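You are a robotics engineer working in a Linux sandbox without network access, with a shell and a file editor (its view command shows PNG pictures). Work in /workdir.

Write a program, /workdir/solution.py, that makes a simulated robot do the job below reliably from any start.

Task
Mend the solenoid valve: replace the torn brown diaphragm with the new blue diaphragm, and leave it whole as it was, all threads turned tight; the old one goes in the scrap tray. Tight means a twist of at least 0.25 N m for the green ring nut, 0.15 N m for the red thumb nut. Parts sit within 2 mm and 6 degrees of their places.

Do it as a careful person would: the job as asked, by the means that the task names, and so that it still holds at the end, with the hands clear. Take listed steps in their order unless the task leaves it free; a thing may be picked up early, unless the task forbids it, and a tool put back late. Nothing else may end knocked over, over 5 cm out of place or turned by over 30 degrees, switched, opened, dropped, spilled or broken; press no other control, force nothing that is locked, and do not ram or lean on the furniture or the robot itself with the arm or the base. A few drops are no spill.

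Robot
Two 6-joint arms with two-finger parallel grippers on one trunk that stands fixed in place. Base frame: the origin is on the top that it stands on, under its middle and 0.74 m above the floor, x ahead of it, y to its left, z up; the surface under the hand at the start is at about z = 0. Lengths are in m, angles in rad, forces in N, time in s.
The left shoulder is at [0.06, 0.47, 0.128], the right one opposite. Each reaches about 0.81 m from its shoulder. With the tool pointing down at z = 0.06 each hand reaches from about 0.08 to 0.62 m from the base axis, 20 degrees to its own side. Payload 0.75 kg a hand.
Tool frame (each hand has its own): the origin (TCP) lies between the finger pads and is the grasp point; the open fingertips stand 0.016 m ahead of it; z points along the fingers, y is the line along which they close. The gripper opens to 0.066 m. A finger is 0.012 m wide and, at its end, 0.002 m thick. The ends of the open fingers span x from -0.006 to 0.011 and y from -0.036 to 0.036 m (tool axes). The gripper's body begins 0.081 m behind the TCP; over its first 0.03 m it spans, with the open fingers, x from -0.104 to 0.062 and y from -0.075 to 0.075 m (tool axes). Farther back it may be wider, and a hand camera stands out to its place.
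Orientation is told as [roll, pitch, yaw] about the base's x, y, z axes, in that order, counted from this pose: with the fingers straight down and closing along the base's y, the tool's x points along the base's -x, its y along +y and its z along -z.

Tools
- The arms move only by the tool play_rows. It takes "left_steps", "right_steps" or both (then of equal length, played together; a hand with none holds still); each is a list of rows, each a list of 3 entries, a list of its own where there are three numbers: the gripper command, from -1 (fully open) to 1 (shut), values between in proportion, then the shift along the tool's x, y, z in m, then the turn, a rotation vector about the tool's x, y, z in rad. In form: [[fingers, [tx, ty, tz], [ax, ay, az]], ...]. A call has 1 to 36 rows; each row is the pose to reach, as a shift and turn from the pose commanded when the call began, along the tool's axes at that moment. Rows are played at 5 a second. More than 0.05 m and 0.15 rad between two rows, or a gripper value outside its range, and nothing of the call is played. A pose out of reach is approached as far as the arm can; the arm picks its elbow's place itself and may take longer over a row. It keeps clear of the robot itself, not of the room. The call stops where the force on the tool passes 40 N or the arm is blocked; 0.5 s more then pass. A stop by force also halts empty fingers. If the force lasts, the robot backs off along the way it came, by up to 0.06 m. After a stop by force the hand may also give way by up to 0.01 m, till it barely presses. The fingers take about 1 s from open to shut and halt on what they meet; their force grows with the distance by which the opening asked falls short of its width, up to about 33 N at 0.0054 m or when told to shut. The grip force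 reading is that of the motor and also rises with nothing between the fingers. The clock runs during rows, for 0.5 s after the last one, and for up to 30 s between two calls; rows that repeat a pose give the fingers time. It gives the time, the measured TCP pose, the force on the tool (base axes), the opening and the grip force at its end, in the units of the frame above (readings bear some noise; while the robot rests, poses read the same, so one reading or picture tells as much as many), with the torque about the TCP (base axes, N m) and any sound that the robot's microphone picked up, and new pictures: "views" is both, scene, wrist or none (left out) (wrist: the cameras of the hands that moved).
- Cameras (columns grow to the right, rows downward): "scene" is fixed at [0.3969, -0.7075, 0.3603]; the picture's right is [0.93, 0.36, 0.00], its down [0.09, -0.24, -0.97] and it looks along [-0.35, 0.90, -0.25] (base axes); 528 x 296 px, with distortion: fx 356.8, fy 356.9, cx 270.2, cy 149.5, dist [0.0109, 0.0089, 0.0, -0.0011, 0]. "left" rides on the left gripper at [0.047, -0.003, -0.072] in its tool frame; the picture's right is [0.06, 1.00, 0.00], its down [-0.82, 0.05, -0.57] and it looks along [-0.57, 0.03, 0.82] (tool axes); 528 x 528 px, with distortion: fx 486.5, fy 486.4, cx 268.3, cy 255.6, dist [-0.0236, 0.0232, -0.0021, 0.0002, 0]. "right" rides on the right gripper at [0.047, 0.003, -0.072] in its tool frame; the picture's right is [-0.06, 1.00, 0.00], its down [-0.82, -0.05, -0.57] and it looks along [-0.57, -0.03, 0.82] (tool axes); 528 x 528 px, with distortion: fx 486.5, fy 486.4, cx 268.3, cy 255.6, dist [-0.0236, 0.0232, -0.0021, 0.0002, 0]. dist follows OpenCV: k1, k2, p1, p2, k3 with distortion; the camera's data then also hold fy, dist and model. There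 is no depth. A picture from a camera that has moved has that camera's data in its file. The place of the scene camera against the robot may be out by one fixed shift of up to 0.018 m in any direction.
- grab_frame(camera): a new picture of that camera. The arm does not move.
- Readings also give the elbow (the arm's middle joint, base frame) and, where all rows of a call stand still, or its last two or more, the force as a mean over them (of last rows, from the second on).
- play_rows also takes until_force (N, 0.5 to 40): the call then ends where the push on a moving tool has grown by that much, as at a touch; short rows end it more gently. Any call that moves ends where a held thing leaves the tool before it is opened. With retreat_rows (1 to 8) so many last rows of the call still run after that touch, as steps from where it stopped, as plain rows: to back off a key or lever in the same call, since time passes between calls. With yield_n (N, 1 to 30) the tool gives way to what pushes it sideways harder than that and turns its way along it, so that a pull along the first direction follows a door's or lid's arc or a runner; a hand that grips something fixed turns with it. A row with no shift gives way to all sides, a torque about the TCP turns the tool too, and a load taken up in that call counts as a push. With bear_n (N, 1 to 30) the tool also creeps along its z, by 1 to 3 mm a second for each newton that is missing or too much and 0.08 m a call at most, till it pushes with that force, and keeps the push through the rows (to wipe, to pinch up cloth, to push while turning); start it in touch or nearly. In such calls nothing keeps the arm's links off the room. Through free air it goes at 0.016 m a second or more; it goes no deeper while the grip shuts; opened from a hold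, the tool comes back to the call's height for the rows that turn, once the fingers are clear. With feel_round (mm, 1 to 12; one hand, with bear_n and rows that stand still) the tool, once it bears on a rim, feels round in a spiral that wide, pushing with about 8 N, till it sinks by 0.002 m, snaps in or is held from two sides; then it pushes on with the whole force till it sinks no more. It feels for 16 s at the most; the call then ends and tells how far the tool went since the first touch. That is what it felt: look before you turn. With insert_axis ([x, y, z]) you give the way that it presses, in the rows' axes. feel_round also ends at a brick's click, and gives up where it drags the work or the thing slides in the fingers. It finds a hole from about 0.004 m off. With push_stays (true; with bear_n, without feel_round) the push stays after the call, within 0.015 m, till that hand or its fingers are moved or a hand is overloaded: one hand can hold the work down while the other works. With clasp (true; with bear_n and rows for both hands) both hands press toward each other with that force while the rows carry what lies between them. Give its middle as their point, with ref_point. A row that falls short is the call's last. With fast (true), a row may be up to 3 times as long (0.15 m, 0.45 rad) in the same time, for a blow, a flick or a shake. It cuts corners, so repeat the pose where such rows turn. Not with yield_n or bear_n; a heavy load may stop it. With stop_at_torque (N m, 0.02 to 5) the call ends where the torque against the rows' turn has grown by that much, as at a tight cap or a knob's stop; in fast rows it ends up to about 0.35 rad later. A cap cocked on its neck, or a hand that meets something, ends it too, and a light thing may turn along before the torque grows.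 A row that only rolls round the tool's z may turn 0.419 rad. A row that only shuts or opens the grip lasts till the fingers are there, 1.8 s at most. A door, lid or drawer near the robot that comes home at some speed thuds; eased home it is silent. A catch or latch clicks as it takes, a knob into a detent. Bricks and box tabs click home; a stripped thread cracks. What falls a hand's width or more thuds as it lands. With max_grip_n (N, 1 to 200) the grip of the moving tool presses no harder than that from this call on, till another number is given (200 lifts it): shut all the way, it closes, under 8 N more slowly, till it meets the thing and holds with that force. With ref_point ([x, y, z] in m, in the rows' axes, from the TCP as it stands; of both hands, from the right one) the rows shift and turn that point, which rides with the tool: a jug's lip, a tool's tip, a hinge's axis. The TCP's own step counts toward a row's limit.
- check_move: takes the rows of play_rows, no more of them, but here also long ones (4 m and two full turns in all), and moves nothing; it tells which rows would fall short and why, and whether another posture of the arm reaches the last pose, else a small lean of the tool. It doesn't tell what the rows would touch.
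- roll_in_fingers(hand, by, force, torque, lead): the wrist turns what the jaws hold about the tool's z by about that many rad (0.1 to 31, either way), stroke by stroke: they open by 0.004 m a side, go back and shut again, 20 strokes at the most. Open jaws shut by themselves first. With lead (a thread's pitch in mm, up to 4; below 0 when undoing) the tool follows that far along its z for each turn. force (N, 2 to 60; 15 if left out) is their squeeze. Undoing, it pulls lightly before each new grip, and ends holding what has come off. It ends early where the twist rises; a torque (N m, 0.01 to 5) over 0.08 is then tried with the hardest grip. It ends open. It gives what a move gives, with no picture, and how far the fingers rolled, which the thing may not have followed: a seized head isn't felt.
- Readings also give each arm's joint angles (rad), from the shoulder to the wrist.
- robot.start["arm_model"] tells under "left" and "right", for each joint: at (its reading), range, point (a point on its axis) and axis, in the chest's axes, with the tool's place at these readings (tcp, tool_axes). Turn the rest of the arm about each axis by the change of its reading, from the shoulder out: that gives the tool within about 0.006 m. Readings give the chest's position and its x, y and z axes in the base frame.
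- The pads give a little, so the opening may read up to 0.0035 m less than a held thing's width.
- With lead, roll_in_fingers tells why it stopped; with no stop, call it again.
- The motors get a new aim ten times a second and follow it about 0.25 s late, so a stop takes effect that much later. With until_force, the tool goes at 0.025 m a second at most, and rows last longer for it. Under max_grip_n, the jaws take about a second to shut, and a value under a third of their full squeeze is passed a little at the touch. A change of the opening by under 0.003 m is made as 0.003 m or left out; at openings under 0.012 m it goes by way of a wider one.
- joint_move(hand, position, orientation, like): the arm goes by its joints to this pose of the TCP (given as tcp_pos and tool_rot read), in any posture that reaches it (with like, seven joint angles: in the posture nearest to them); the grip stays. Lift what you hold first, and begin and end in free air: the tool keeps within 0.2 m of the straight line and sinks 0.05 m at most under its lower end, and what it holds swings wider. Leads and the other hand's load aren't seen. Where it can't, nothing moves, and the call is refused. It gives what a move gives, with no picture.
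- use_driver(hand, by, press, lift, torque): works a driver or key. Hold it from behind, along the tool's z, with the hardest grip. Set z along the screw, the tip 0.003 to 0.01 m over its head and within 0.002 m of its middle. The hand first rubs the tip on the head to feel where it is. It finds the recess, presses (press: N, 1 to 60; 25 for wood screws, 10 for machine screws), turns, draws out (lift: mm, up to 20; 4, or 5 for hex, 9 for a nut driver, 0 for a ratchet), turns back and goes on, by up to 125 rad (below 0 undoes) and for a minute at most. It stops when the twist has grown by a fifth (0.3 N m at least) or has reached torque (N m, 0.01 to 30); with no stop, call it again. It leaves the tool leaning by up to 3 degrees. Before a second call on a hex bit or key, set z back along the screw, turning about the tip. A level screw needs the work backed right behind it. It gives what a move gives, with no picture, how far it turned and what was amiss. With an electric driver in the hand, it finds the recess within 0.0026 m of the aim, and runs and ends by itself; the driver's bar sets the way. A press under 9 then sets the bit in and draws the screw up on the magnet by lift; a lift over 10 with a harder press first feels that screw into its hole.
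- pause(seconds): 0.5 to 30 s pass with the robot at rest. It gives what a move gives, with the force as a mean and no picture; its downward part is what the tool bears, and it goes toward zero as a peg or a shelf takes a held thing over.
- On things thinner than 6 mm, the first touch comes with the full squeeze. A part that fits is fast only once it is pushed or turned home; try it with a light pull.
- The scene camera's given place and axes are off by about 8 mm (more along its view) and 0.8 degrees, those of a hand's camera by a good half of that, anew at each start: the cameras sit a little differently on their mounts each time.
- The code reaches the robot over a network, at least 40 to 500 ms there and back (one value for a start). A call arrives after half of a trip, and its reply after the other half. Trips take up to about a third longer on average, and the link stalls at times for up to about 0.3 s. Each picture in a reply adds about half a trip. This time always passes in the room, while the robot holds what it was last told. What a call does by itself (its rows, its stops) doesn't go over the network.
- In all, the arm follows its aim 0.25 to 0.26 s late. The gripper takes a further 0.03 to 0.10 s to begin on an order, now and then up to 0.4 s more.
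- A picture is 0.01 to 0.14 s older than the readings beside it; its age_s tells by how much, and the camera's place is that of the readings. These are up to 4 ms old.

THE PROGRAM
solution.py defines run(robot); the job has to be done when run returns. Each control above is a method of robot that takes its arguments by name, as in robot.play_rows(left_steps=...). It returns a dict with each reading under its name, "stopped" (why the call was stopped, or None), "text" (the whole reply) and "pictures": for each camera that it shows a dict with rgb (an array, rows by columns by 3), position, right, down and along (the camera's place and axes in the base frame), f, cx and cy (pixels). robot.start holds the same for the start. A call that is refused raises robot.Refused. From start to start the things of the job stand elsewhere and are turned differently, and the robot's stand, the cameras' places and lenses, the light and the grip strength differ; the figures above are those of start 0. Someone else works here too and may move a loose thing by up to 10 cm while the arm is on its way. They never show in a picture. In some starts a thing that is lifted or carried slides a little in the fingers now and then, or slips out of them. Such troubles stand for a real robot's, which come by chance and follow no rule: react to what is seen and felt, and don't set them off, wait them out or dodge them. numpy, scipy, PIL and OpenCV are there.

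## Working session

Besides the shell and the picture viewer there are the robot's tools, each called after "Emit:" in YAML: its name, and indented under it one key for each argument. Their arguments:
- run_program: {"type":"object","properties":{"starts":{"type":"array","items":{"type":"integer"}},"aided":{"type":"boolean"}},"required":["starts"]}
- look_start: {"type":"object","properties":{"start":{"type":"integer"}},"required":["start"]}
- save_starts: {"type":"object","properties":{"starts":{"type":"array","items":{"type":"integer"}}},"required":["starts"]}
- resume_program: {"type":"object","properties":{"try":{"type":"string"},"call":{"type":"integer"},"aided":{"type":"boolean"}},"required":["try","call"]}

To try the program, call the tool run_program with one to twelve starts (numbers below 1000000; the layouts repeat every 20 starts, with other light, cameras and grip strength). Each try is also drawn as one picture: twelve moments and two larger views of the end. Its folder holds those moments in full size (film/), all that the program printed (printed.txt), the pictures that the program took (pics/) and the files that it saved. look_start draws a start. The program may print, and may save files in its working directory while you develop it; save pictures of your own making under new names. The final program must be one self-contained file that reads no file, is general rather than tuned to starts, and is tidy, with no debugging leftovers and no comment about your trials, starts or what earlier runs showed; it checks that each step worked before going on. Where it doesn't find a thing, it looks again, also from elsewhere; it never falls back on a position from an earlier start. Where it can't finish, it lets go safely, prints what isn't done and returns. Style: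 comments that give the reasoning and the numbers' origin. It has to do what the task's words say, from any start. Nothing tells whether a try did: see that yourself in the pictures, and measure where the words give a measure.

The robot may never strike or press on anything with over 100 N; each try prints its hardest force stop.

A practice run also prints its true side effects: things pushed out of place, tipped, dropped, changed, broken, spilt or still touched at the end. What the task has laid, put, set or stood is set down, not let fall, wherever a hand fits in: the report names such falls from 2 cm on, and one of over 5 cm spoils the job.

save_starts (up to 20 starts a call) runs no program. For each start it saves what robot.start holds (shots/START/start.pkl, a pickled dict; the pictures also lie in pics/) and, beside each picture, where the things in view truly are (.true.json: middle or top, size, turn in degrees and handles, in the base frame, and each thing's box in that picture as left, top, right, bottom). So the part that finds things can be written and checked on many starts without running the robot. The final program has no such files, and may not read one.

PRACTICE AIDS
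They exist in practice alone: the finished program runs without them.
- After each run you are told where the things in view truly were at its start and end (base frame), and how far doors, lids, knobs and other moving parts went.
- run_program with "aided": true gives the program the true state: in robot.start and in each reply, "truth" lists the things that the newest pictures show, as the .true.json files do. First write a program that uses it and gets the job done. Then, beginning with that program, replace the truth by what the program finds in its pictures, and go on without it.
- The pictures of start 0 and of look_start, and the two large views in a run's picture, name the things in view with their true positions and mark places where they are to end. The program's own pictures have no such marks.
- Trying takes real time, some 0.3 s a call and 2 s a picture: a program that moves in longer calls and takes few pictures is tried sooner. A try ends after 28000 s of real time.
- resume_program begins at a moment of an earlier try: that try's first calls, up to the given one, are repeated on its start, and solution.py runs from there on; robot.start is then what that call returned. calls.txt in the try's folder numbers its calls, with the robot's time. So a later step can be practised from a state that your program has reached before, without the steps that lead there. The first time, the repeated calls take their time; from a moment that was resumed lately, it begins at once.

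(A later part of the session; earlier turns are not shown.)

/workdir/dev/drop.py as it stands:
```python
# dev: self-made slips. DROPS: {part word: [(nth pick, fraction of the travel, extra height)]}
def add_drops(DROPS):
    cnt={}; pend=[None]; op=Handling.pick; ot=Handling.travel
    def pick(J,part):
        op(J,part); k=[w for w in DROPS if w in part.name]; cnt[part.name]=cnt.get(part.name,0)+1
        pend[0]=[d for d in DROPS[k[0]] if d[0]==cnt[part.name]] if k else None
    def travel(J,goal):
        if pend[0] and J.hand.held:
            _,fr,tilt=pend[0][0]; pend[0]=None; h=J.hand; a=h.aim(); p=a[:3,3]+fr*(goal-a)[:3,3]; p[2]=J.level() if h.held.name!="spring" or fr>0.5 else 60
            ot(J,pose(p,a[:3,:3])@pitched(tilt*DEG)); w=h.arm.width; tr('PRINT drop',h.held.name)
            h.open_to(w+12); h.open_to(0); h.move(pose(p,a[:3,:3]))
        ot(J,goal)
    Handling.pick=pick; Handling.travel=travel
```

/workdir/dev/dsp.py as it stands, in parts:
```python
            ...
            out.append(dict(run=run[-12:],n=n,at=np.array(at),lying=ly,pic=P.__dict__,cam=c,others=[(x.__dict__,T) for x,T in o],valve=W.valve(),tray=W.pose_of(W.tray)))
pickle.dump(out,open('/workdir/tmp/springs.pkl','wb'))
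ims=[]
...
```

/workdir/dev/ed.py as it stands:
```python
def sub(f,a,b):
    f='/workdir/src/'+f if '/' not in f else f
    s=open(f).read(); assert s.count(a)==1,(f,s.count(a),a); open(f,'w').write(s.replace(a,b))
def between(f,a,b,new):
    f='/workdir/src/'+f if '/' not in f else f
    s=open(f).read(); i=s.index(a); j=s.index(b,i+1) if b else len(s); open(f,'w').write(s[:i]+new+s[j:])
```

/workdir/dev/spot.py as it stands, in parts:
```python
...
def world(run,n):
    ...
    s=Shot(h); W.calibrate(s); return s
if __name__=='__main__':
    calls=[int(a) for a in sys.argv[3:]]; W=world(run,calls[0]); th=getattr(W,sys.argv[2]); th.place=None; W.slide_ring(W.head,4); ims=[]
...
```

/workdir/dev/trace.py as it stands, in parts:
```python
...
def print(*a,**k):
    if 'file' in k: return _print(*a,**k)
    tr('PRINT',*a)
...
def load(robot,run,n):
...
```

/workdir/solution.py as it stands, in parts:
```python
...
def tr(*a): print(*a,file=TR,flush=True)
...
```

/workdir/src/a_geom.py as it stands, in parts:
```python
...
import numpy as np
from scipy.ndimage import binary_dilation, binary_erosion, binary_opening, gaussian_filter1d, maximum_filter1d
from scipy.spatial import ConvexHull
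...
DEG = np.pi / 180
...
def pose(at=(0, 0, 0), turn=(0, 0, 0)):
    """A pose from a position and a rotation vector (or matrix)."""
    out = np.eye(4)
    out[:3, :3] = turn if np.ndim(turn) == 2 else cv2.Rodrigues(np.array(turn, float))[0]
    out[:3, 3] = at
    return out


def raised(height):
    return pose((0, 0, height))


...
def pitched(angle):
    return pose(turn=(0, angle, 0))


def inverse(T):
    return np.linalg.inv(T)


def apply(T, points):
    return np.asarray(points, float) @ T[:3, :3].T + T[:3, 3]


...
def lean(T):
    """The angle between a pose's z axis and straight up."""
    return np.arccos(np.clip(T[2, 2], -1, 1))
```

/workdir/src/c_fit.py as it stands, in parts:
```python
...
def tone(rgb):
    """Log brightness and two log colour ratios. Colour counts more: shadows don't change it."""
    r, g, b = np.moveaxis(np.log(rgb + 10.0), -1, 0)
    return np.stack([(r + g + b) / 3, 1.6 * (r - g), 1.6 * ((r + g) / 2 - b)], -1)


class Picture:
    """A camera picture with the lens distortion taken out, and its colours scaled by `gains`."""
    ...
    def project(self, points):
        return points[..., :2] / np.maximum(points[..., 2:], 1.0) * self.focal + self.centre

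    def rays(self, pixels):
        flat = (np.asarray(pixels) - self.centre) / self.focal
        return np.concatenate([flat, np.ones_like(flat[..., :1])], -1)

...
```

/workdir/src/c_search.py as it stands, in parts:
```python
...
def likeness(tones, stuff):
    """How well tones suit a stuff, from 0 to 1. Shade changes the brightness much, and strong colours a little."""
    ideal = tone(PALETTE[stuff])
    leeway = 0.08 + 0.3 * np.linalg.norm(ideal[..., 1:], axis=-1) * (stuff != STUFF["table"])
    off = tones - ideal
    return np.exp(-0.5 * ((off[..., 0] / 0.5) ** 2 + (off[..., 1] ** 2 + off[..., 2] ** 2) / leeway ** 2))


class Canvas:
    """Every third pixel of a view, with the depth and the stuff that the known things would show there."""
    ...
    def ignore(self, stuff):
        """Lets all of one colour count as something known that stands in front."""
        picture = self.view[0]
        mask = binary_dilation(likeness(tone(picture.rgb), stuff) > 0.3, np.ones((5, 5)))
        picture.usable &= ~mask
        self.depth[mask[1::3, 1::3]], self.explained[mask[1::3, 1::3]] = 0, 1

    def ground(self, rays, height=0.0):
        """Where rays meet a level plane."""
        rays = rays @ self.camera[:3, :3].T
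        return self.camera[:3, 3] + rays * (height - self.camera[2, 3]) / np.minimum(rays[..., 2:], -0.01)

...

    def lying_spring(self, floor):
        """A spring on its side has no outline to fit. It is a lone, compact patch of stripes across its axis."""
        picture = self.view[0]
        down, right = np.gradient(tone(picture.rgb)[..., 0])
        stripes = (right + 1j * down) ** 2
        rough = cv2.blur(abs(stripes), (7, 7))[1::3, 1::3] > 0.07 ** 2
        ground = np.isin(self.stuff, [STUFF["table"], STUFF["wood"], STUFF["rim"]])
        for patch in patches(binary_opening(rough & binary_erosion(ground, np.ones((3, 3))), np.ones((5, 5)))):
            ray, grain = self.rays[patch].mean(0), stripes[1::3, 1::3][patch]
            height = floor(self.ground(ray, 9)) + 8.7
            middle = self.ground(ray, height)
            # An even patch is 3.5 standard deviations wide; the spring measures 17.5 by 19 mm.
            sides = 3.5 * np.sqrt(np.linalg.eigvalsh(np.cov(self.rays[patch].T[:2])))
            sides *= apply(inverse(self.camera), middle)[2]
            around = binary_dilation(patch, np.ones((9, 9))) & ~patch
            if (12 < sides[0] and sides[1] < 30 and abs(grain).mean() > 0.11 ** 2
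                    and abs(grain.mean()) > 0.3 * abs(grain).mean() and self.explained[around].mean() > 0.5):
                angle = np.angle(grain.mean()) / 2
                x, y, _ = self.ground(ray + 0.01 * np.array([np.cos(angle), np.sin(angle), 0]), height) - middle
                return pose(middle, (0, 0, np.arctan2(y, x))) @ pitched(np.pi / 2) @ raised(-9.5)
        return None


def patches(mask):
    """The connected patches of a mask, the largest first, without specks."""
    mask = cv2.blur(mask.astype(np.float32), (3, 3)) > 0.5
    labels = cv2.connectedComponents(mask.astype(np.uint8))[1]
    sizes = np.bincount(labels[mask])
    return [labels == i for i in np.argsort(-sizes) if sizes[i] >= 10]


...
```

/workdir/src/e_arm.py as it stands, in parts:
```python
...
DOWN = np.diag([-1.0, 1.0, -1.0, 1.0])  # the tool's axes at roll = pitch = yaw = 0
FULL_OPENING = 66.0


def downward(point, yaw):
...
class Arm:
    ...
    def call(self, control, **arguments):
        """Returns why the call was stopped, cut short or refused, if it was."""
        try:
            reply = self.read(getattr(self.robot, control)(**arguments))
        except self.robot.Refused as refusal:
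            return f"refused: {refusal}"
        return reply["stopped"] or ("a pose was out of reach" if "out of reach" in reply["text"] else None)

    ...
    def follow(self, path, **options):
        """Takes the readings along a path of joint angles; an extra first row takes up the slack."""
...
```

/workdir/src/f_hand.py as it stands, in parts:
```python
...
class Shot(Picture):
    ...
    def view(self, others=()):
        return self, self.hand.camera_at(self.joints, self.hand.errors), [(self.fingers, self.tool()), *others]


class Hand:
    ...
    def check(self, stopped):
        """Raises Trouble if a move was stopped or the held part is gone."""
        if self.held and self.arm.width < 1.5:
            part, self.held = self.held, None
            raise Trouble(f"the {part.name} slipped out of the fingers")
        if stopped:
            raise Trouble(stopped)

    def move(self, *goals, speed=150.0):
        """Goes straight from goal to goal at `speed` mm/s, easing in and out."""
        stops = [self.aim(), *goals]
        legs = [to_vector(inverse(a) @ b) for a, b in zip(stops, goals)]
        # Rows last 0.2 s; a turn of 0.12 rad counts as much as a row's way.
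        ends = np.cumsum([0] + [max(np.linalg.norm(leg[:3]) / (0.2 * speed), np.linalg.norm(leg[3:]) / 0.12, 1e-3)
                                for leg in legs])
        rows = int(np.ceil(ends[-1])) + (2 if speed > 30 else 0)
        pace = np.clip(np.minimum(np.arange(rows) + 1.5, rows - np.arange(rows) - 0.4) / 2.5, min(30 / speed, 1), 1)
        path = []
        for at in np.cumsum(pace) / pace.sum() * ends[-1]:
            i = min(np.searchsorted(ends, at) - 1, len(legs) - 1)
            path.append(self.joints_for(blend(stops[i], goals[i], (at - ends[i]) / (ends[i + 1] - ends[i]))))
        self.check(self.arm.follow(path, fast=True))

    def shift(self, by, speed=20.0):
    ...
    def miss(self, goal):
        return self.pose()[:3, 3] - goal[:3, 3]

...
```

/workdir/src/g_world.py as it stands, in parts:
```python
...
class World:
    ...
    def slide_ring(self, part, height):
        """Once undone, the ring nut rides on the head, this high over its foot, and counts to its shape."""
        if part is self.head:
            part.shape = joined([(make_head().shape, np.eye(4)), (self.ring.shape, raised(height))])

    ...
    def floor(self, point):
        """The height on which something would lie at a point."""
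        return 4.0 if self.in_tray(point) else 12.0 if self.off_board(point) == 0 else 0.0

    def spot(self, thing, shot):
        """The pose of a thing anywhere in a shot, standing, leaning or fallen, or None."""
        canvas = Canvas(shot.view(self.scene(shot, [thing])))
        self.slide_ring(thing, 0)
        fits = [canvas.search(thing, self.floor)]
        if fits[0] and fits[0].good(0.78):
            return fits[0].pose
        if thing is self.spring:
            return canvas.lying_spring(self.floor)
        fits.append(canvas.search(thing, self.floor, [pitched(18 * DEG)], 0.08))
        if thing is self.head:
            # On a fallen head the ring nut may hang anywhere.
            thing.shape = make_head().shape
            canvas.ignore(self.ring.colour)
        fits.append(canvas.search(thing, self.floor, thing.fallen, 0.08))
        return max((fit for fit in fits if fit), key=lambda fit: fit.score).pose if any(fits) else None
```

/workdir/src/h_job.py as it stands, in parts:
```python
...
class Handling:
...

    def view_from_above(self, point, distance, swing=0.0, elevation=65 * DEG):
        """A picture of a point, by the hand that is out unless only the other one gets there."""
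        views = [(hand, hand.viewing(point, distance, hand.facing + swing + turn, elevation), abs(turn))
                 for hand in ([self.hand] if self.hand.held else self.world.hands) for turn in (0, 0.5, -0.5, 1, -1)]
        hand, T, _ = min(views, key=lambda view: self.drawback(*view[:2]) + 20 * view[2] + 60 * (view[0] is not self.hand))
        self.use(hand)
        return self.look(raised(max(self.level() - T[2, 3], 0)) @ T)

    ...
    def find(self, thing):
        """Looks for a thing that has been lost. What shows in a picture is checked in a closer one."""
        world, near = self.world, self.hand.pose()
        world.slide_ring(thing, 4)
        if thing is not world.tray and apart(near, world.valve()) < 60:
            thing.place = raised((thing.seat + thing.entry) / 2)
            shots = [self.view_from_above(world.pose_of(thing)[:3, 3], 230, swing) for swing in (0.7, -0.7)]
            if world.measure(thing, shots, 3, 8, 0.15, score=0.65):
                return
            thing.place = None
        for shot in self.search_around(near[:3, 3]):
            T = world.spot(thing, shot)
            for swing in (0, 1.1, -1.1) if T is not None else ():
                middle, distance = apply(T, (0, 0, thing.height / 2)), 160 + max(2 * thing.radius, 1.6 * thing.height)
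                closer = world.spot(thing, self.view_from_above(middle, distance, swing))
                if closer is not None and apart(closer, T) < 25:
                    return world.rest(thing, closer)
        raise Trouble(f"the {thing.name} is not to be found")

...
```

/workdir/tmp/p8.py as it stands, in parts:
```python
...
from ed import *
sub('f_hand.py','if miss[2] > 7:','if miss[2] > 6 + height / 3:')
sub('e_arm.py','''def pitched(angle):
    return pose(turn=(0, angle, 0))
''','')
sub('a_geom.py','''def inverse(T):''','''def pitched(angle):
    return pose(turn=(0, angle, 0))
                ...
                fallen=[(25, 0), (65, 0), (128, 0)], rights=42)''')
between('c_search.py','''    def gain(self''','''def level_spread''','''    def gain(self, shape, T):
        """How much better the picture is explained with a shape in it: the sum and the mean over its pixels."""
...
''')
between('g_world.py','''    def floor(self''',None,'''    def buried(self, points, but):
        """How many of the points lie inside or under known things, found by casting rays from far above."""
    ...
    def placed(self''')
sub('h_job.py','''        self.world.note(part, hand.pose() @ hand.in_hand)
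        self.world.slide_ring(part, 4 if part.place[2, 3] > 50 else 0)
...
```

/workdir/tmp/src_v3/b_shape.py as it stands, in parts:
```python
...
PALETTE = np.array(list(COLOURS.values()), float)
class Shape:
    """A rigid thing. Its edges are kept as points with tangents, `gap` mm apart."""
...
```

View /workdir/tmp/a.png

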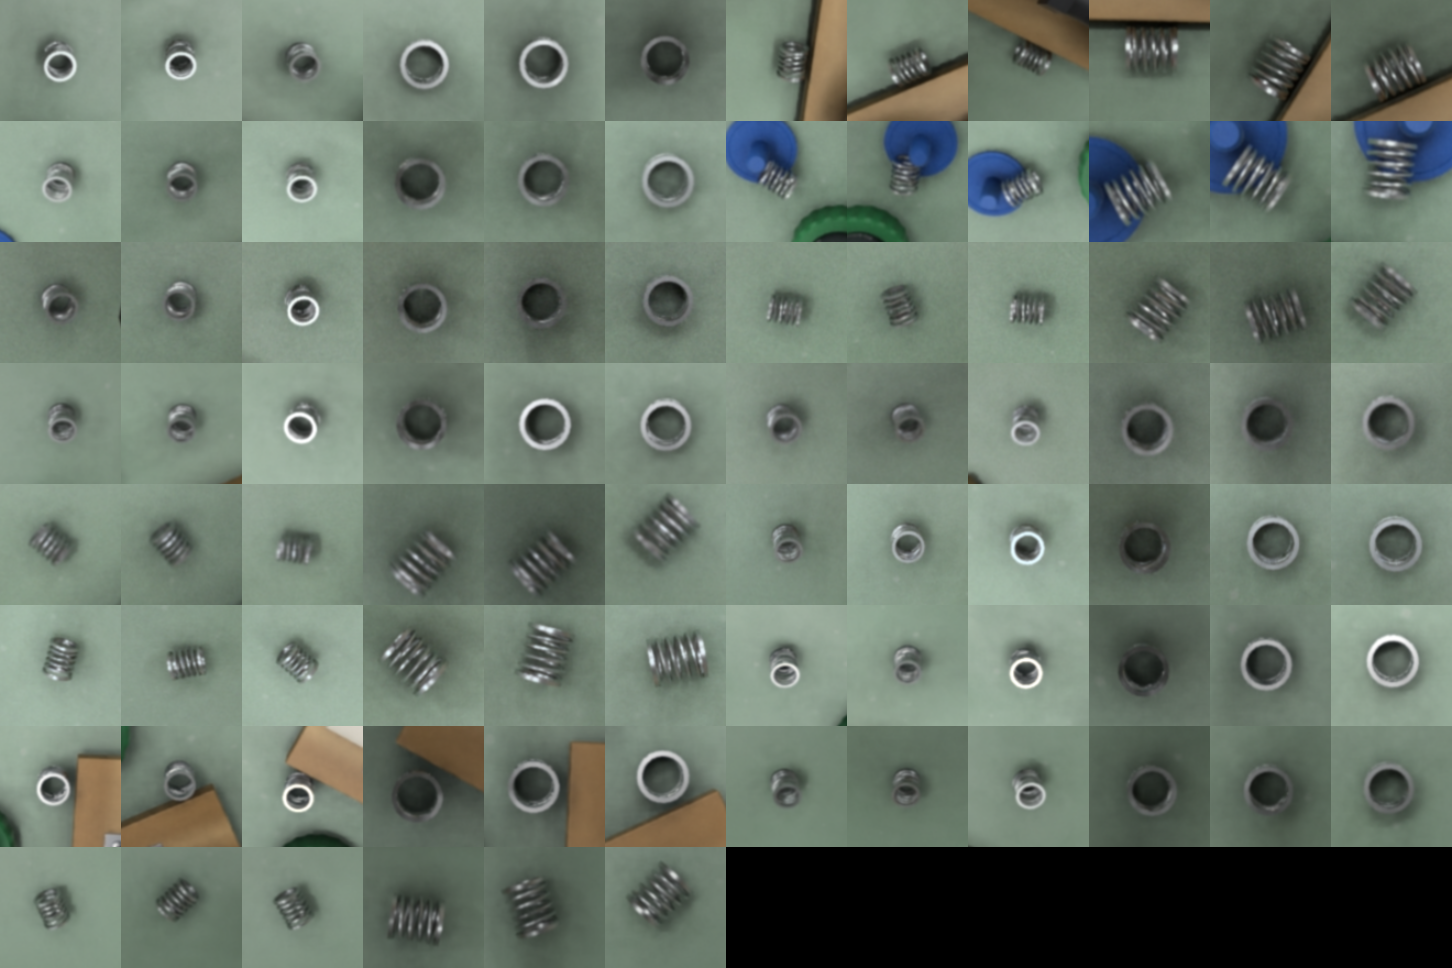

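```bash
cd /workdir/dev && cat > fs.py <<'E'
from viz import *
from scipy.ndimage import binary_closing,binary_fill_holes
D=pickle.load(open('/workdir/tmp/springs.pkl','rb'))
def mkview(d):
    P=Picture.__new__(Picture); P.__dict__.update(d['pic']); o=[]
    for x,T in d['others']: S=Shape(); S.__dict__.update(x); o.append((S,T))
    return P,d['cam'],o
def cands(self):
    picture=self.view[0]
    down, right = np.gradient(tone(picture.rgb)[..., 0]); stripes = cv2.blur(np.dstack([right**2-down**2,2*right*down,right**2+down**2]),(3,3))[1::3,1::3]
    coloured=np.linalg.norm(tone(PALETTE)[:,1:],axis=1)>0.18
    free=binary_erosion(coloured[self.stuff],np.ones((5,5)),border_value=1)
    grey=(np.linalg.norm(self.tones[...,1:]-[0.03,-0.02],axis=-1)<0.15)&free
    mask=binary_opening(binary_fill_holes(binary_closing(grey,np.ones((3,3)))),np.ones((5,5)))
    for patch in patches(mask):
        ray=self.rays[patch].mean(0); middle=self.ground(ray,9.5); g=stripes[patch].mean(0)
        sides = 3.5 * np.sqrt(np.linalg.eigvalsh(np.cov(self.rays[patch].T[:2])))*apply(inverse(self.camera), middle)[2]
        around = binary_dilation(patch, np.ones((9, 9))) & ~patch
        if sides[0]>7 and sides[1]<40: yield middle,sides,np.sqrt(g[2]),np.hypot(*g[:2])/g[2],self.explained[around].mean(),grey[around].mean()
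    self.dbg=grey,mask
if __name__=='__main__':
  rows={}; bad=[]
  for i,d in enumerate(D):
    c=Canvas(mkview(d)); hit=False; steep=d['cam'][2,2]<-0.98; dist=np.linalg.norm(d['cam'][:3,3]-d['at'])
    key=('lying' if d['lying'] else 'stand','steep' if steep else 'near' if dist<250 else 'far')
    for m,s,*f in cands(c):
        e=np.linalg.norm((m-d['at'])[:2])
        if e<15: hit=True; rows.setdefault(key,[]).append([e,*s,*f])
        else: print('FP',d['run'],d['n'],m.round(),s.round(),np.round(f,2))
    if not hit:
        print('MISS',d['run'],d['n'],key); px=c.view[0].project(apply(inverse(d['cam']),d['at']))
        bad.append(np.vstack([cv2.resize(cv2.getRectSubPix(x.clip(0,255).astype(np.uint8),(110,110),tuple(map(float,px))),None,fx=1.1,fy=1.1) for x in (c.view[0].rgb,*[cv2.resize(np.dstack([m*255.]*3),None,fx=3,fy=3,interpolation=0) for m in c.dbg])]))
  np.set_printoptions(precision=2,suppress=True)
  for k,v in rows.items(): print(k,len(v)); print(np.percentile(v,[0,10,50,90,100],axis=0))
  if bad: cv2.imwrite('/workdir/tmp/a.png',np.hstack(bad[:12])[...,::-1])
E
python3 fs.py
```

```text
FP 060_start149 199 [ 64. 219.   9.] [16. 24.] [0.21 0.35 0.37 0.05]
FP 060_start152 187 [488. -66.  10.] [16. 19.] [0.1  0.97 0.33 0.21]
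FP 060_start152 193 [ 559. -223.   10.] [24. 29.] [0.25 0.46 0.07 0.19]
FP 060_start154 201 [597. 125.  10.] [15. 31.] [0.06 0.98 0.57 0.23]
FP 060_start156 198 [ -82. -173.   10.] [12. 15.] [0.09 0.86 0.48 0.34]
FP 060_start156 202 [500. -90.  10.] [18. 19.] [0.   0.42 0.3  0.23]
FP 060_start157 177 [-102.  259.   10.] [ 9. 12.] [0.01 0.19 0.23 0.18]
FP 060_start157 177 [-102.  275.   10.] [ 9. 10.] [0.01 0.17 0.3  0.21]
FP 060_start157 177 [  24. -115.   10.] [14. 16.] [0.08 0.83 0.   0.25]
FP 060_start157 177 [410. 116.  10.] [14. 15.] [0.07 0.78 0.34 0.5 ]
FP 060_start157 181 [-100.  254.   10.] [ 9. 13.] [0.01 0.43 0.51 0.15]
FP 060_start157 181 [-100.  213.   10.] [ 8. 10.] [0.01 0.72 0.38 0.16]
FP 060_start157 185 [-206.  178.   10.] [12. 19.] [0.01 0.15 0.   0.31]
FP 060_start157 185 [-153.  184.   10.] [11. 11.] [0.01 0.23 0.03 0.22]
FP 060_start157 185 [-113.  188.   10.] [10. 10.] [0.01 0.32 0.05 0.11]
FP 060_start157 187 [-97. 209.  10.] [ 9. 13.] [0.01 0.04 0.27 0.17]
FP 060_start157 187 [-124.  203.   10.] [ 9. 13.] [0.01 0.16 0.01 0.29]
FP 060_start158 193 [648. -39.  10.] [18. 27.] [0.15 0.26 0.02 0.31]
FP 061_start149 170 [507. 118.  10.] [17. 24.] [0.01 0.64 0.44 0.34]
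FP 061_start149 172 [ 66. 280.  10.] [10. 10.] [0.26 0.06 0.26 0.36]
FP 061_start149 196 [-85.  47.  10.] [10. 10.] [0.09 0.98 0.24 0.24]
FP 061_start149 198 [ 7. 44. 10.] [16. 22.] [0.01 0.75 0.37 0.17]
MISS 061_start149 200 ('lying', 'far')
FP 061_start149 204 [49. 12. 10.] [ 9. 29.] [0.01 0.63 0.44 0.13]
FP 061_start153 162 [390.  99.  10.] [12. 16.] [0.05 0.64 0.36 0.36]
FP 061_start153 164 [403.  91.  10.] [15. 30.] [0.03 0.7  0.33 0.12]
FP 061_start153 166 [23. 39. 10.] [14. 15.] [0.01 0.5  0.49 0.23]
MISS 061_start153 190 ('lying', 'far')
FP 061_start153 192 [ 85. 376.  10.] [16. 33.] [0.02 0.78 0.29 0.11]
FP 061_start153 192 [397.  94.  10.] [14. 15.] [0.04 0.66 0.36 0.15]
MISS 061_start153 194 ('lying', 'far')
MISS 061_start154 212 ('lying', 'far')
FP 061_start154 220 [597. 100.  10.] [17. 30.] [0.07 0.98 0.44 0.17]
FP 061_start156 171 [509.  -0.  10.] [16. 18.] [0.   0.1  0.1  0.13]
FP 061_start156 171 [497. -88.  10.] [12. 16.] [0.01 0.72 0.23 0.16]
FP 061_start161 165 [ 445. -103.   10.] [16. 19.] [0.09 0.61 0.01 0.09]
FP 061_start161 191 [483. 165.  10.] [20. 24.] [0.05 0.99 0.45 0.12]
MISS 061_start161 191 ('lying', 'far')
MISS 061_start162 158 ('stand', 'far')
FP 061_start162 162 [42. 25. 10.] [12. 31.] [0.02 0.54 0.27 0.07]
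MISS 061_start162 186 ('lying', 'far')
FP 061_start163 158 [ -51. -100.   10.] [19. 27.] [0.07 0.44 0.   0.45]
FP 061_start163 186 [ 16. -36.  10.] [23. 30.] [0.16 0.88 0.24 0.17]
FP 061_start164 157 [ 517. -105.   10.] [14. 33.] [0.04 0.8  0.46 0.2 ]
FP 061_start164 157 [514.   7.  10.] [12. 21.] [0.1  0.99 0.23 0.24]
FP 061_start164 157 [578.   5.  10.] [15. 20.] [0.09 0.28 0.01 0.08]
FP 061_start164 157 [510. -34.  10.] [12. 12.] [0.1  0.98 0.24 0.31]
FP 061_start164 161 [529. 120.  10.] [21. 33.] [0.06 0.89 0.43 0.15]
MISS 061_start164 188 ('lying', 'far')
FP 061_start164 190 [562. -60.  10.] [15. 26.] [0.1  0.55 0.01 0.12]
FP 061_start164 190 [569.  -1.  10.] [16. 19.] [0.1  0.43 0.01 0.05]
FP 061_start164 190 [518.  50.  10.] [11. 11.] [0.08 0.99 0.22 0.31]
MISS 061_start164 190 ('lying', 'far')
MISS 061_start164 192 ('lying', 'far')
FP 061_start164 194 [533. 181.  10.] [14. 40.] [0.08 0.94 0.37 0.11]
('stand', 'far') 56
[[ 0.11 12.69 18.43  0.1   0.03  0.61  0.  ]
 [ 0.4  14.57 18.79  0.12  0.1   0.76  0.02]
 [ 1.58 15.76 20.16  0.14  0.28  0.87  0.04]
 [ 3.1  16.71 21.52  0.22  0.38  0.91  0.06]
 [ 5.45 17.67 22.46  0.27  0.42  0.94  0.1 ]]
('stand', 'near') 30
[[ 0.2  14.95 19.91  0.09  0.18  0.7   0.  ]
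 [ 0.41 15.37 20.05  0.1   0.21  0.73  0.01]
 [ 1.38 16.2  20.71  0.15  0.29  0.82  0.02]
 [ 2.61 16.66 21.28  0.2   0.35  0.88  0.03]
 [ 3.02 16.99 21.48  0.23  0.44  0.9   0.05]]
('stand', 'steep') 27
[[ 0.3  15.35 15.53  0.1   0.02  0.44  0.  ]
 [ 0.7  15.58 16.09  0.1   0.05  0.55  0.  ]
 [ 1.52 16.09 16.72  0.13  0.16  0.78  0.02]
 [ 2.99 16.72 17.26  0.18  0.21  0.91  0.03]
 [ 4.29 17.09 17.43  0.19  0.28  0.93  0.05]]
('lying', 'far') 9
[[ 1.53  8.42  8.43  0.13  0.38  0.53  0.03]
 [ 3.14  8.49  8.49  0.15  0.55  0.54  0.04]
 [ 5.04  9.69 14.84  0.18  0.66  0.69  0.1 ]
 [ 9.08 10.69 17.58  0.2   0.79  0.79  0.22]
 [10.08 11.12 20.15  0.21  0.8   0.83  0.24]]
('lying', 'steep') 18
[[ 2.98  8.17 15.99  0.13  0.61  0.24  0.01]
 [ 3.71  8.99 17.38  0.15  0.76  0.36  0.05]
 [ 4.96  9.32 19.08  0.18  0.82  0.5   0.09]
 [ 6.61 10.   19.7   0.21  0.88  0.72  0.12]
 [ 6.94 10.64 19.99  0.22  0.89  0.77  0.13]]
```

View /workdir/tmp/a.png

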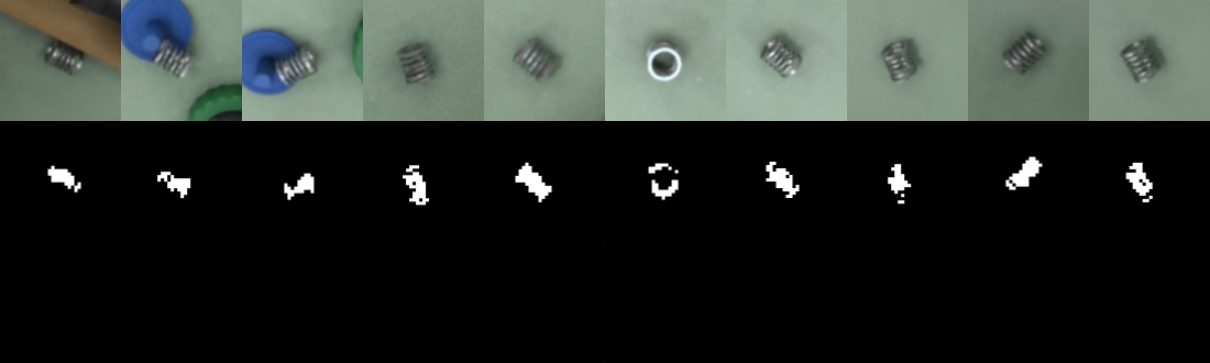

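```bash
cd /workdir/dev && python3 - <<'E'
from ed import *
between('c_search.py','    def lying_spring(','\n\ndef patches','''    def search_spring(self, floor):
        """The pose of the spring, or None.

        Its shiny wire may be anything from black to white, so it is sought as a lone, rough patch without
        colour on coloured ground. On its side it shows straight stripes across its axis, upright curved ones.
        """
        down, right = np.gradient(tone(self.view[0].rgb)[..., 0])
        stripes = (right + 1j * down) ** 2
        rough, stripes = (uniform_filter(values, 3)[1::3, 1::3] for values in (abs(stripes), stripes))
        coloured = np.linalg.norm(tone(PALETTE)[:, 1:], axis=1)[self.stuff] > 0.18
        grey = (np.linalg.norm(self.tones[..., 1:] - [0.03, -0.02], axis=-1) < 0.15) & ~grown(~coloured, 2)
        best, merit = None, 0.45
        for patch in patches(grown(~grown(~binary_fill_holes(grown(grey, 1)), 2), 1)):
            ray, grain = self.rays[patch].mean(0), stripes[patch].mean() / rough[patch].mean()
            height = floor(self.ground(ray, 9)) + 9
            middle = self.ground(ray, height)
            # An even patch is 3.5 standard deviations wide. The spring measures 17.5 by 19 mm; of a lying one
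            # only the middle half is dense enough to look grey.
            sides = 3.5 * np.sqrt(abs(np.linalg.eigvalsh(np.cov(self.rays[patch].T[:2]))))
            narrow, wide = sides * apply(inverse(self.camera), middle)[2]
            alone = self.explained[grown(patch, 6) & ~grown(patch, 2)].mean()
            if narrow > 6 and 12 < wide < 27 and rough[patch].mean() > 0.08 ** 2 and abs(grain) < 0.95 and alone > merit:
                angle = np.angle(grain) / 2
                x, y, _ = self.ground(ray + 0.01 * np.array([np.cos(angle), np.sin(angle), 0]), height) - middle
                tilt = np.pi / 2 if abs(grain) > 0.5 else 0
                best, merit = pose(middle, (0, 0, np.arctan2(y, x))) @ pitched(tilt) @ raised(-9), alone
        return best


def grown(mask, cells):
    return binary_dilation(mask, np.ones((2 * cells + 1,) * 2))
''')
sub('c_search.py','mask = binary_dilation(likeness(tone(picture.rgb), stuff) > 0.3, np.ones((5, 5)))','mask = grown(likeness(tone(picture.rgb), stuff) > 0.3, 2)')
sub('a_geom.py','binary_dilation, binary_erosion, binary_opening, gaussian_filter1d, maximum_filter1d','binary_dilation, binary_fill_holes, gaussian_filter1d, maximum_filter1d, uniform_filter')
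sub('g_world.py','''        if thing is self.spring:
            return canvas.lying_spring(self.floor)
''','')
sub('g_world.py','''        self.slide_ring(thing, 0)
        fits =''','''        if thing is self.spring:
            return canvas.search_spring(self.floor)
        self.slide_ring(thing, 0)
        fits =''')
sub('h_job.py','''                closer = world.spot(thing, self.view_from_above(middle, distance, swing))''','''                closer = world.spot(thing, self.view_from_above(middle, distance, swing, steep=thing is world.spring))''')
sub('h_job.py','swing=0.0, elevation=65 * DEG):','swing=0.0, steep=False):')
sub('h_job.py','hand.facing + swing + turn, elevation), abs(turn))','hand.facing + swing + turn, (78 if steep else 65) * DEG), abs(turn))')
sub('e_arm.py','''("a pose was out of reach" if "out of reach" in reply["text"] else None)''','''(OUT_OF_REACH if OUT_OF_REACH in reply["text"] else None)''')
sub('e_arm.py','FULL_OPENING = 66.0\n','FULL_OPENING = 66.0\nOUT_OF_REACH = "out of reach"\n')
sub('f_hand.py','''        self.check(self.arm.follow(path, fast=True))
''','''        stopped = self.arm.follow(path, fast=True)
        # A row that fell short on the way does no harm if the last one was reached.
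        self.check(None if stopped == OUT_OF_REACH and np.linalg.norm(self.miss(goals[-1])) < 8 else stopped)
''')
E
cat > fs2.py <<'E'
from fs import *
import time
res={}; t=time.time()
for d in D:
    c=Canvas(mkview(d)); steep=d['cam'][2,2]<-0.98; dist=np.linalg.norm(d['cam'][:3,3]-d['at'])
    key=('lying' if d['lying'] else 'stand','steep' if steep else 'near' if dist<250 else 'far')
    T=c.search_spring(lambda p:12.*(abs(apply(inverse(d['valve']),p)[:2])<[140,50]).all())
    e=None if T is None else np.linalg.norm(apply(T,(0,0,9))-d['at'])
    r='none' if T is None else 'far' if e>14 else 'ok' if (lean(T)>1)==d['lying'] else 'tilt'
    res.setdefault(key,[]).append(r)
    if r!='ok': print(d['run'],d['n'],key,r,e)
    elif d['lying'] and steep: print('  ',d['run'],round(np.arctan2(T[1,2],T[0,2])/DEG)%180,(apply(T,(0,0,9))-d['at']).round())
print({k:(v.count('ok'),len(v)) for k,v in res.items()},(time.time()-t)/len(D))
E
python3 fs2.py; python3 spot.py 055_start149 spring 326 328 330 332; python3 spot.py 038_start117 spring 355 363 365; python3 tp.py 042 043 044 2>&1 | grep -A4 "DATA spring"
```

```text
061_start149 196 ('lying', 'far') tilt 4.135848296877934
061_start149 200 ('lying', 'far') tilt 4.545195188982349
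   061_start149 97 [ 5. -0.  1.]
   061_start149 92 [ 4. -0.  1.]
   061_start149 97 [ 4. -1.  1.]
061_start153 194 ('lying', 'far') none None
   061_start153 152 [-5.  1. -2.]
   061_start153 149 [-4.  0. -2.]
   061_start153 151 [-3.  1. -2.]
   061_start154 169 [-1. -4.  1.]
   061_start154 174 [-1. -5.  1.]
   061_start154 174 [-0. -4.  1.]
   061_start161 169 [-6. -3.  1.]
   061_start161 170 [-6. -3.  1.]
   061_start161 170 [-5. -3.  1.]
   061_start162 77 [-0.  4.  1.]
   061_start162 75 [-0.  4.  1.]
   061_start162 81 [-1.  5.  1.]
061_start164 188 ('lying', 'far') tilt 6.261247025077078
061_start164 192 ('lying', 'far') tilt 5.348662636620016
   061_start164 111 [-6. -0.  1.]
   061_start164 115 [-5. -0.  1.]
   061_start164 114 [-5. -0.  1.]
{('stand', 'far'): (57, 57), ('stand', 'near'): (30, 30), ('stand', 'steep'): (27, 27), ('lying', 'far'): (13, 18), ('lying', 'steep'): (18, 18)} 0.20343797365824381
326 0.2s (array([266., 249.,  10.]), 0, 0) [(array([263., 250.,  10.]), 0, 90.0)]
328 0.2s (array([268., 250.,  10.]), 0, 0) [(array([263., 250.,  10.]), 0, 90.0)]
330 0.2s (array([265., 250.,  10.]), 0, 0) [(array([263., 250.,  10.]), 0, 90.0)]
332 0.2s (array([268., 247.,  10.]), 0, 0) [(array([263., 250.,  10.]), 0, 90.0)]
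355 0.2s (array([-12., 294.,   9.]), 90, -24) [(array([-15., 295.,   8.]), 90, -116.0)]
363 0.2s (array([-12., 294.,   9.]), 90, -27) [(array([-15., 295.,   8.]), 90, -116.0)]
365 0.3s (array([-13., 293.,   9.]), 90, -28) [(array([-15., 295.,   8.]), 90, -116.0)]
DATA spring [95, 97, 99, 101] [ 53. 178.   8.] 90 from [ 80. 225.  70.]
   95 (array([ 50., 177.,   9.]), 90, -68) []
   97 (array([ 50., 177.,   9.]), 90, -70) []
   99 (array([ 50., 178.,   9.]), 90, 112) []
   101 (array([ 49., 177.,   9.]), 90, -68) []
```

```bash
cd /workdir && grep -B12 -m1 "slipped out" runs/03[0-9]*/trace.txt runs/055*/trace.txt | grep "== \(park\|fit_in\|scrap\)\|slipped" | cut -c1-120; ./mk; cat dev/drop.py >> solution.py; cat >> solution.py <<'E'
_run=run
def run(robot):
    rng=np.random.default_rng(int(robot.start['left_tcp_pos'][0]*1e4)+int(np.sum(robot.start['pictures']['left']['rgb'])))
    ks=['head',rng.choice(['spring','plate','new','torn'])]
    D={k:[(int(rng.choice([1,2])) if k not in('new','torn') else 1,float(rng.choice([0.3,0.5,0.7,0.9])),float(rng.uniform(-12,12)))] for k in ks}
    tr('PRINT',D); add_drops(D); _run(robot)
E
sed -i 's/p\[2\]=J.level() if h.held.name!="spring" or fr>0.5 else 60/p[2]=J.level()/' solution.py dev/drop.py; tail -7 solution.py > dev/rdrop.py
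```

```text
runs/038_start108/trace.txt-409 == fit_in valve head t 603.7 left cpu 40
runs/038_start108/trace.txt:PRINT Trouble: the valve head slipped out of the fingers
runs/039_start128/trace.txt-315 == fit_in valve head t 480.9 left cpu 36
runs/039_start128/trace.txt:PRINT Trouble: the valve head slipped out of the fingers
runs/055_start144/trace.txt-117 == park valve head t 172.2 left cpu 28
runs/055_start144/trace.txt:PRINT Trouble: the valve head slipped out of the fingers
```

Emit:
run_program:
  starts: [165,166,167,169,170,171,172,173,174,175]
  aided: true

```text
start 165: the program ran to its end; ended at 1177 s after 611 calls; force stops 0; side effects: none; picture: runs/062_start165/film.png
truly, at the start (base frame, m): new blue diaphragm middle [0.14, 0.049, 0.013], turned -165.0 degrees; grey valve bonnet middle [0.3, 0.15, 0.097], turned -90.0 degrees; solenoid coil middle [0.3, 0.141, 0.11], turned -90.0 degrees; green ring nut middle [0.3, 0.15, 0.065], turned -90.0 degrees; red thumb nut middle [0.3, 0.15, 0.13], turned -90.0 degrees; scrap tray top [0.241, -0.085, 0.004], turned -75.0 degrees; leaflet middle [0.487, 0.041, 0.133], turned -91.0 degrees
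truly, at the end (base frame, m): new blue diaphragm middle [0.14, 0.049, 0.013], turned -165.0 degrees; white backing plate middle [0.3, 0.15, 0.068], turned -90.0 degrees; valve spring middle [0.081, 0.234, 0.008], turned -11.0 degrees; grey valve bonnet middle [0.188, 0.15, 0.036], turned -90.0 degrees; solenoid coil middle [0.188, 0.14, 0.049], turned -90.0 degrees; green ring nut middle [0.189, 0.151, 0.009], turned 61.0 degrees; red thumb nut middle [0.188, 0.15, 0.069], turned -90.0 degrees; torn brown diaphragm middle [0.3, 0.15, 0.071], turned -90.0 degrees; scrap tray top [0.241, -0.085, 0.004], turned -75.0 degrees

start 166: the program ran to its end; ended at 1435 s after 867 calls; force stops 0; side effects: none; picture: runs/062_start166/film.png
truly, at the start (base frame, m): new blue diaphragm middle [0.231, -0.167, 0.013], turned 92.0 degrees; grey valve bonnet middle [0.1, 0.0, 0.097], turned 90.0 degrees; solenoid coil middle [0.1, 0.009, 0.11], turned 90.0 degrees; green ring nut middle [0.1, 0.0, 0.065], turned 90.0 degrees; red thumb nut middle [0.1, 0.0, 0.13], turned 90.0 degrees; scrap tray top [0.092, 0.25, 0.004], turned 106.0 degrees; scrap tray middle [0.092, 0.25, 0.018], turned 106.0 degrees
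truly, at the end (base frame, m): new blue diaphragm middle [0.099, 0.0, 0.071], turned 50.0 degrees; white backing plate middle [0.099, 0.0, 0.068], turned 88.0 degrees; valve spring middle [0.266, -0.134, 0.008], turned 49.0 degrees; grey valve bonnet middle [0.21, -0.004, 0.036], turned 90.0 degrees; solenoid coil middle [0.21, 0.005, 0.049], turned 90.0 degrees; green ring nut middle [0.211, -0.004, 0.009], turned -119.0 degrees; red thumb nut middle [0.21, -0.004, 0.069], turned 90.0 degrees; torn brown diaphragm middle [0.091, 0.249, 0.017], turned 45.0 degrees; scrap tray top [0.092, 0.249, 0.004], turned 106.0 degrees; scrap tray middle [0.092, 0.249, 0.018], turned 106.0 degrees

start 167: the program ran to its end; ended at 1645 s after 1064 calls; force stops 0; side effects: none; picture: runs/062_start167/film.png
truly, at the start (base frame, m): new blue diaphragm middle [0.246, 0.247, 0.013], turned -46.0 degrees; grey valve bonnet middle [0.2, -0.05, 0.097], turned -90.0 degrees; solenoid coil middle [0.2, -0.059, 0.11], turned -90.0 degrees; green ring nut middle [0.2, -0.05, 0.065], turned -90.0 degrees; red thumb nut middle [0.2, -0.05, 0.13], turned -90.0 degrees; scrap tray top [0.274, -0.266, 0.004], turned -128.0 degrees; leaflet middle [0.475, 0.085, 0.133], turned -107.0 degrees; scrap tray middle [0.274, -0.266, 0.018], turned -128.0 degrees
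truly, at the end (base frame, m): new blue diaphragm middle [0.246, 0.247, 0.013], turned -46.0 degrees; grey valve bonnet middle [0.2, -0.05, 0.097], turned -55.0 degrees; solenoid coil middle [0.206, -0.057, 0.11], turned -56.0 degrees; green ring nut middle [0.2, -0.049, 0.065], turned 155.0 degrees; red thumb nut middle [0.2, -0.05, 0.13], turned -56.0 degrees; scrap tray top [0.274, -0.266, 0.004], turned -128.0 degrees; scrap tray middle [0.274, -0.266, 0.018], turned -128.0 degrees

start 169: the program ran to its end; ended at 1116 s after 644 calls; force stops 0; side effects: none; picture: runs/062_start169/film.png
truly, at the start (base frame, m): new blue diaphragm middle [0.109, -0.155, 0.013], turned -118.0 degrees; grey valve bonnet middle [0.15, 0.1, 0.097], turned 90.0 degrees; solenoid coil middle [0.15, 0.109, 0.11], turned 90.0 degrees; green ring nut middle [0.15, 0.1, 0.065], turned 90.0 degrees; red thumb nut middle [0.15, 0.1, 0.13], turned 90.0 degrees; scrap tray middle [0.015, 0.251, 0.018], turned 91.0 degrees
truly, at the end (base frame, m): grey valve bonnet middle [0.15, 0.1, 0.097], turned 90.0 degrees; solenoid coil middle [0.15, 0.11, 0.11], turned 90.0 degrees; green ring nut middle [0.15, 0.1, 0.065], turned 117.0 degrees; red thumb nut middle [0.15, 0.1, 0.13], turned 89.0 degrees; scrap tray middle [0.015, 0.251, 0.018], turned 91.0 degrees

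start 170: the program ran to its end; ended at 972 s after 619 calls; force stops 0; side effects: none; picture: runs/062_start170/film.png
truly, at the start (base frame, m): new blue diaphragm middle [0.131, 0.183, 0.013], turned 63.0 degrees; grey valve bonnet middle [0.3, 0.05, 0.097], turned -90.0 degrees; solenoid coil middle [0.3, 0.041, 0.11], turned -90.0 degrees; green ring nut middle [0.3, 0.05, 0.065], turned -90.0 degrees; red thumb nut middle [0.3, 0.05, 0.13], turned -90.0 degrees; scrap tray top [0.393, -0.192, 0.004], turned -121.0 degrees; scrap tray middle [0.393, -0.192, 0.018], turned -121.0 degrees; leaflet middle [0.615, 0.166, 0.133], turned -102.0 degrees
truly, at the end (base frame, m): grey valve bonnet middle [0.3, 0.05, 0.097], turned -91.0 degrees; solenoid coil middle [0.3, 0.041, 0.11], turned -90.0 degrees; green ring nut middle [0.3, 0.05, 0.065], turned 168.0 degrees; red thumb nut middle [0.3, 0.05, 0.13], turned -89.0 degrees; torn brown diaphragm middle [0.393, -0.19, 0.017], turned 7.0 degrees; scrap tray top [0.393, -0.191, 0.004], turned -121.0 degrees; scrap tray middle [0.393, -0.191, 0.018], turned -121.0 degrees

start 171: the program ran to its end; ended at 781 s after 453 calls; force stops 0; side effects: none; picture: runs/062_start171/film.png
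truly, at the start (base frame, m): new blue diaphragm middle [0.259, 0.254, 0.013], turned 42.0 degrees; grey valve bonnet middle [0.15, 0.0, 0.097], turned -90.0 degrees; solenoid coil middle [0.15, -0.009, 0.11], turned -90.0 degrees; green ring nut middle [0.15, 0.0, 0.065], turned -90.0 degrees; red thumb nut middle [0.15, 0.0, 0.13], turned -90.0 degrees; leaflet middle [0.502, 0.001, 0.133], turned -77.0 degrees; scrap tray middle [0.108, -0.244, 0.018], turned -59.0 degrees
truly, at the end (base frame, m): new blue diaphragm middle [0.259, 0.254, 0.013], turned 42.0 degrees; white backing plate middle [0.148, 0.0, 0.068], turned -88.0 degrees; grey valve bonnet middle [0.26, 0.023, 0.036], turned -91.0 degrees; solenoid coil middle [0.26, 0.014, 0.049], turned -90.0 degrees; green ring nut middle [0.258, 0.023, 0.024], turned 29.0 degrees; red thumb nut middle [0.26, 0.023, 0.069], turned -90.0 degrees; torn brown diaphragm middle [0.149, 0.0, 0.071], turned -88.0 degrees; scrap tray middle [0.108, -0.244, 0.018], turned -59.0 degrees; valve box middle [0.565, 0.5, 0.065], turned -96.0 degrees; silicone grease tub middle [0.555, -0.44, 0.03], turned -75.0 degrees

start 172: the program ran to its end; ended at 1253 s after 624 calls; force stops 0; side effects: none; picture: runs/062_start172/film.png
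truly, at the start (base frame, m): new blue diaphragm middle [0.114, 0.223, 0.013], turned -132.0 degrees; grey valve bonnet middle [0.25, 0.0, 0.097], turned -90.0 degrees; solenoid coil middle [0.25, -0.009, 0.11], turned -90.0 degrees; green ring nut middle [0.25, 0.0, 0.065], turned -90.0 degrees; red thumb nut middle [0.25, 0.0, 0.13], turned -90.0 degrees; scrap tray middle [0.222, -0.262, 0.018], turned -60.0 degrees; leaflet middle [0.581, -0.11, 0.133], turned -105.0 degrees
truly, at the end (base frame, m): grey valve bonnet middle [0.25, 0.0, 0.097], turned -90.0 degrees; solenoid coil middle [0.25, -0.009, 0.11], turned -90.0 degrees; green ring nut middle [0.25, 0.0, 0.065], turned 52.0 degrees; red thumb nut middle [0.25, 0.0, 0.13], turned -91.0 degrees; torn brown diaphragm middle [0.221, -0.261, 0.017], turned -93.0 degrees; scrap tray top [0.222, -0.261, 0.004], turned -60.0 degrees; scrap tray middle [0.222, -0.261, 0.018], turned -60.0 degrees

start 173: the program ran to its end; ended at 1119 s after 591 calls; force stops 0; side effects: none; picture: runs/062_start173/film.png
truly, at the start (base frame, m): new blue diaphragm middle [0.137, 0.185, 0.013], turned -6.0 degrees; grey valve bonnet middle [0.3, 0.15, 0.097], turned -90.0 degrees; solenoid coil middle [0.3, 0.141, 0.11], turned -90.0 degrees; green ring nut middle [0.3, 0.15, 0.065], turned -90.0 degrees; red thumb nut middle [0.3, 0.15, 0.13], turned -90.0 degrees; scrap tray top [0.228, -0.108, 0.004], turned -81.0 degrees; leaflet middle [0.517, 0.281, 0.133], turned -99.0 degrees
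truly, at the end (base frame, m): grey valve bonnet middle [0.301, 0.15, 0.097], turned -90.0 degrees; solenoid coil middle [0.301, 0.141, 0.11], turned -90.0 degrees; green ring nut middle [0.3, 0.15, 0.065], turned 8.0 degrees; red thumb nut middle [0.301, 0.15, 0.13], turned -91.0 degrees; torn brown diaphragm middle [0.229, -0.107, 0.017], turned -91.0 degrees; scrap tray top [0.228, -0.108, 0.004], turned -81.0 degrees; leaflet middle [0.517, 0.281, 0.133], turned -99.0 degrees; scrap tray middle [0.228, -0.108, 0.018], turned -81.0 degrees

start 174: the program ran to its end; ended at 1206 s after 644 calls; force stops 0; side effects: none; picture: runs/062_start174/film.png
truly, at the start (base frame, m): new blue diaphragm middle [0.126, 0.172, 0.013], turned -66.0 degrees; grey valve bonnet middle [0.3, 0.05, 0.097], turned -90.0 degrees; solenoid coil middle [0.3, 0.041, 0.11], turned -90.0 degrees; green ring nut middle [0.3, 0.05, 0.065], turned -90.0 degrees; red thumb nut middle [0.3, 0.05, 0.13], turned -90.0 degrees; scrap tray top [0.305, -0.177, 0.004], turned -90.0 degrees; scrap tray middle [0.305, -0.177, 0.018], turned -90.0 degrees; leaflet middle [0.692, -0.038, 0.133], turned -89.0 degrees
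truly, at the end (base frame, m): new blue diaphragm middle [0.311, 0.044, 0.074], turned -152.0 degrees; white backing plate middle [0.195, 0.135, 0.007], turned -89.0 degrees; valve spring middle [0.412, 0.132, 0.01], turned -89.0 degrees; grey valve bonnet middle [0.187, 0.05, 0.036], turned -89.0 degrees; solenoid coil middle [0.187, 0.04, 0.049], turned -89.0 degrees; green ring nut middle [0.186, 0.049, 0.009], turned 72.0 degrees; red thumb nut middle [0.187, 0.05, 0.069], turned -89.0 degrees; torn brown diaphragm middle [0.305, -0.177, 0.017], turned -67.0 degrees; scrap tray middle [0.306, -0.177, 0.018], turned -90.0 degrees

start 175: the program ran to its end; ended at 1419 s after 784 calls; force stops 0; side effects: none; picture: runs/062_start175/film.png
truly, at the start (base frame, m): new blue diaphragm middle [0.321, -0.021, 0.013], turned 176.0 degrees; grey valve bonnet middle [0.15, 0.0, 0.097], turned 90.0 degrees; solenoid coil middle [0.15, 0.009, 0.11], turned 90.0 degrees; green ring nut middle [0.15, 0.0, 0.065], turned 90.0 degrees; red thumb nut middle [0.15, 0.0, 0.13], turned 90.0 degrees; scrap tray top [0.134, 0.251, 0.004], turned 78.0 degrees; scrap tray middle [0.134, 0.251, 0.018], turned 78.0 degrees
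truly, at the end (base frame, m): grey valve bonnet middle [0.15, 0.001, 0.097], turned 90.0 degrees; solenoid coil middle [0.15, 0.01, 0.11], turned 90.0 degrees; green ring nut middle [0.15, 0.0, 0.065], turned -160.0 degrees; red thumb nut middle [0.15, 0.001, 0.13], turned 89.0 degrees; torn brown diaphragm middle [0.142, 0.266, 0.017], turned 34.0 degrees; scrap tray top [0.14, 0.269, 0.004], turned 74.0 degrees; scrap tray middle [0.14, 0.269, 0.018], turned 74.0 degrees
```

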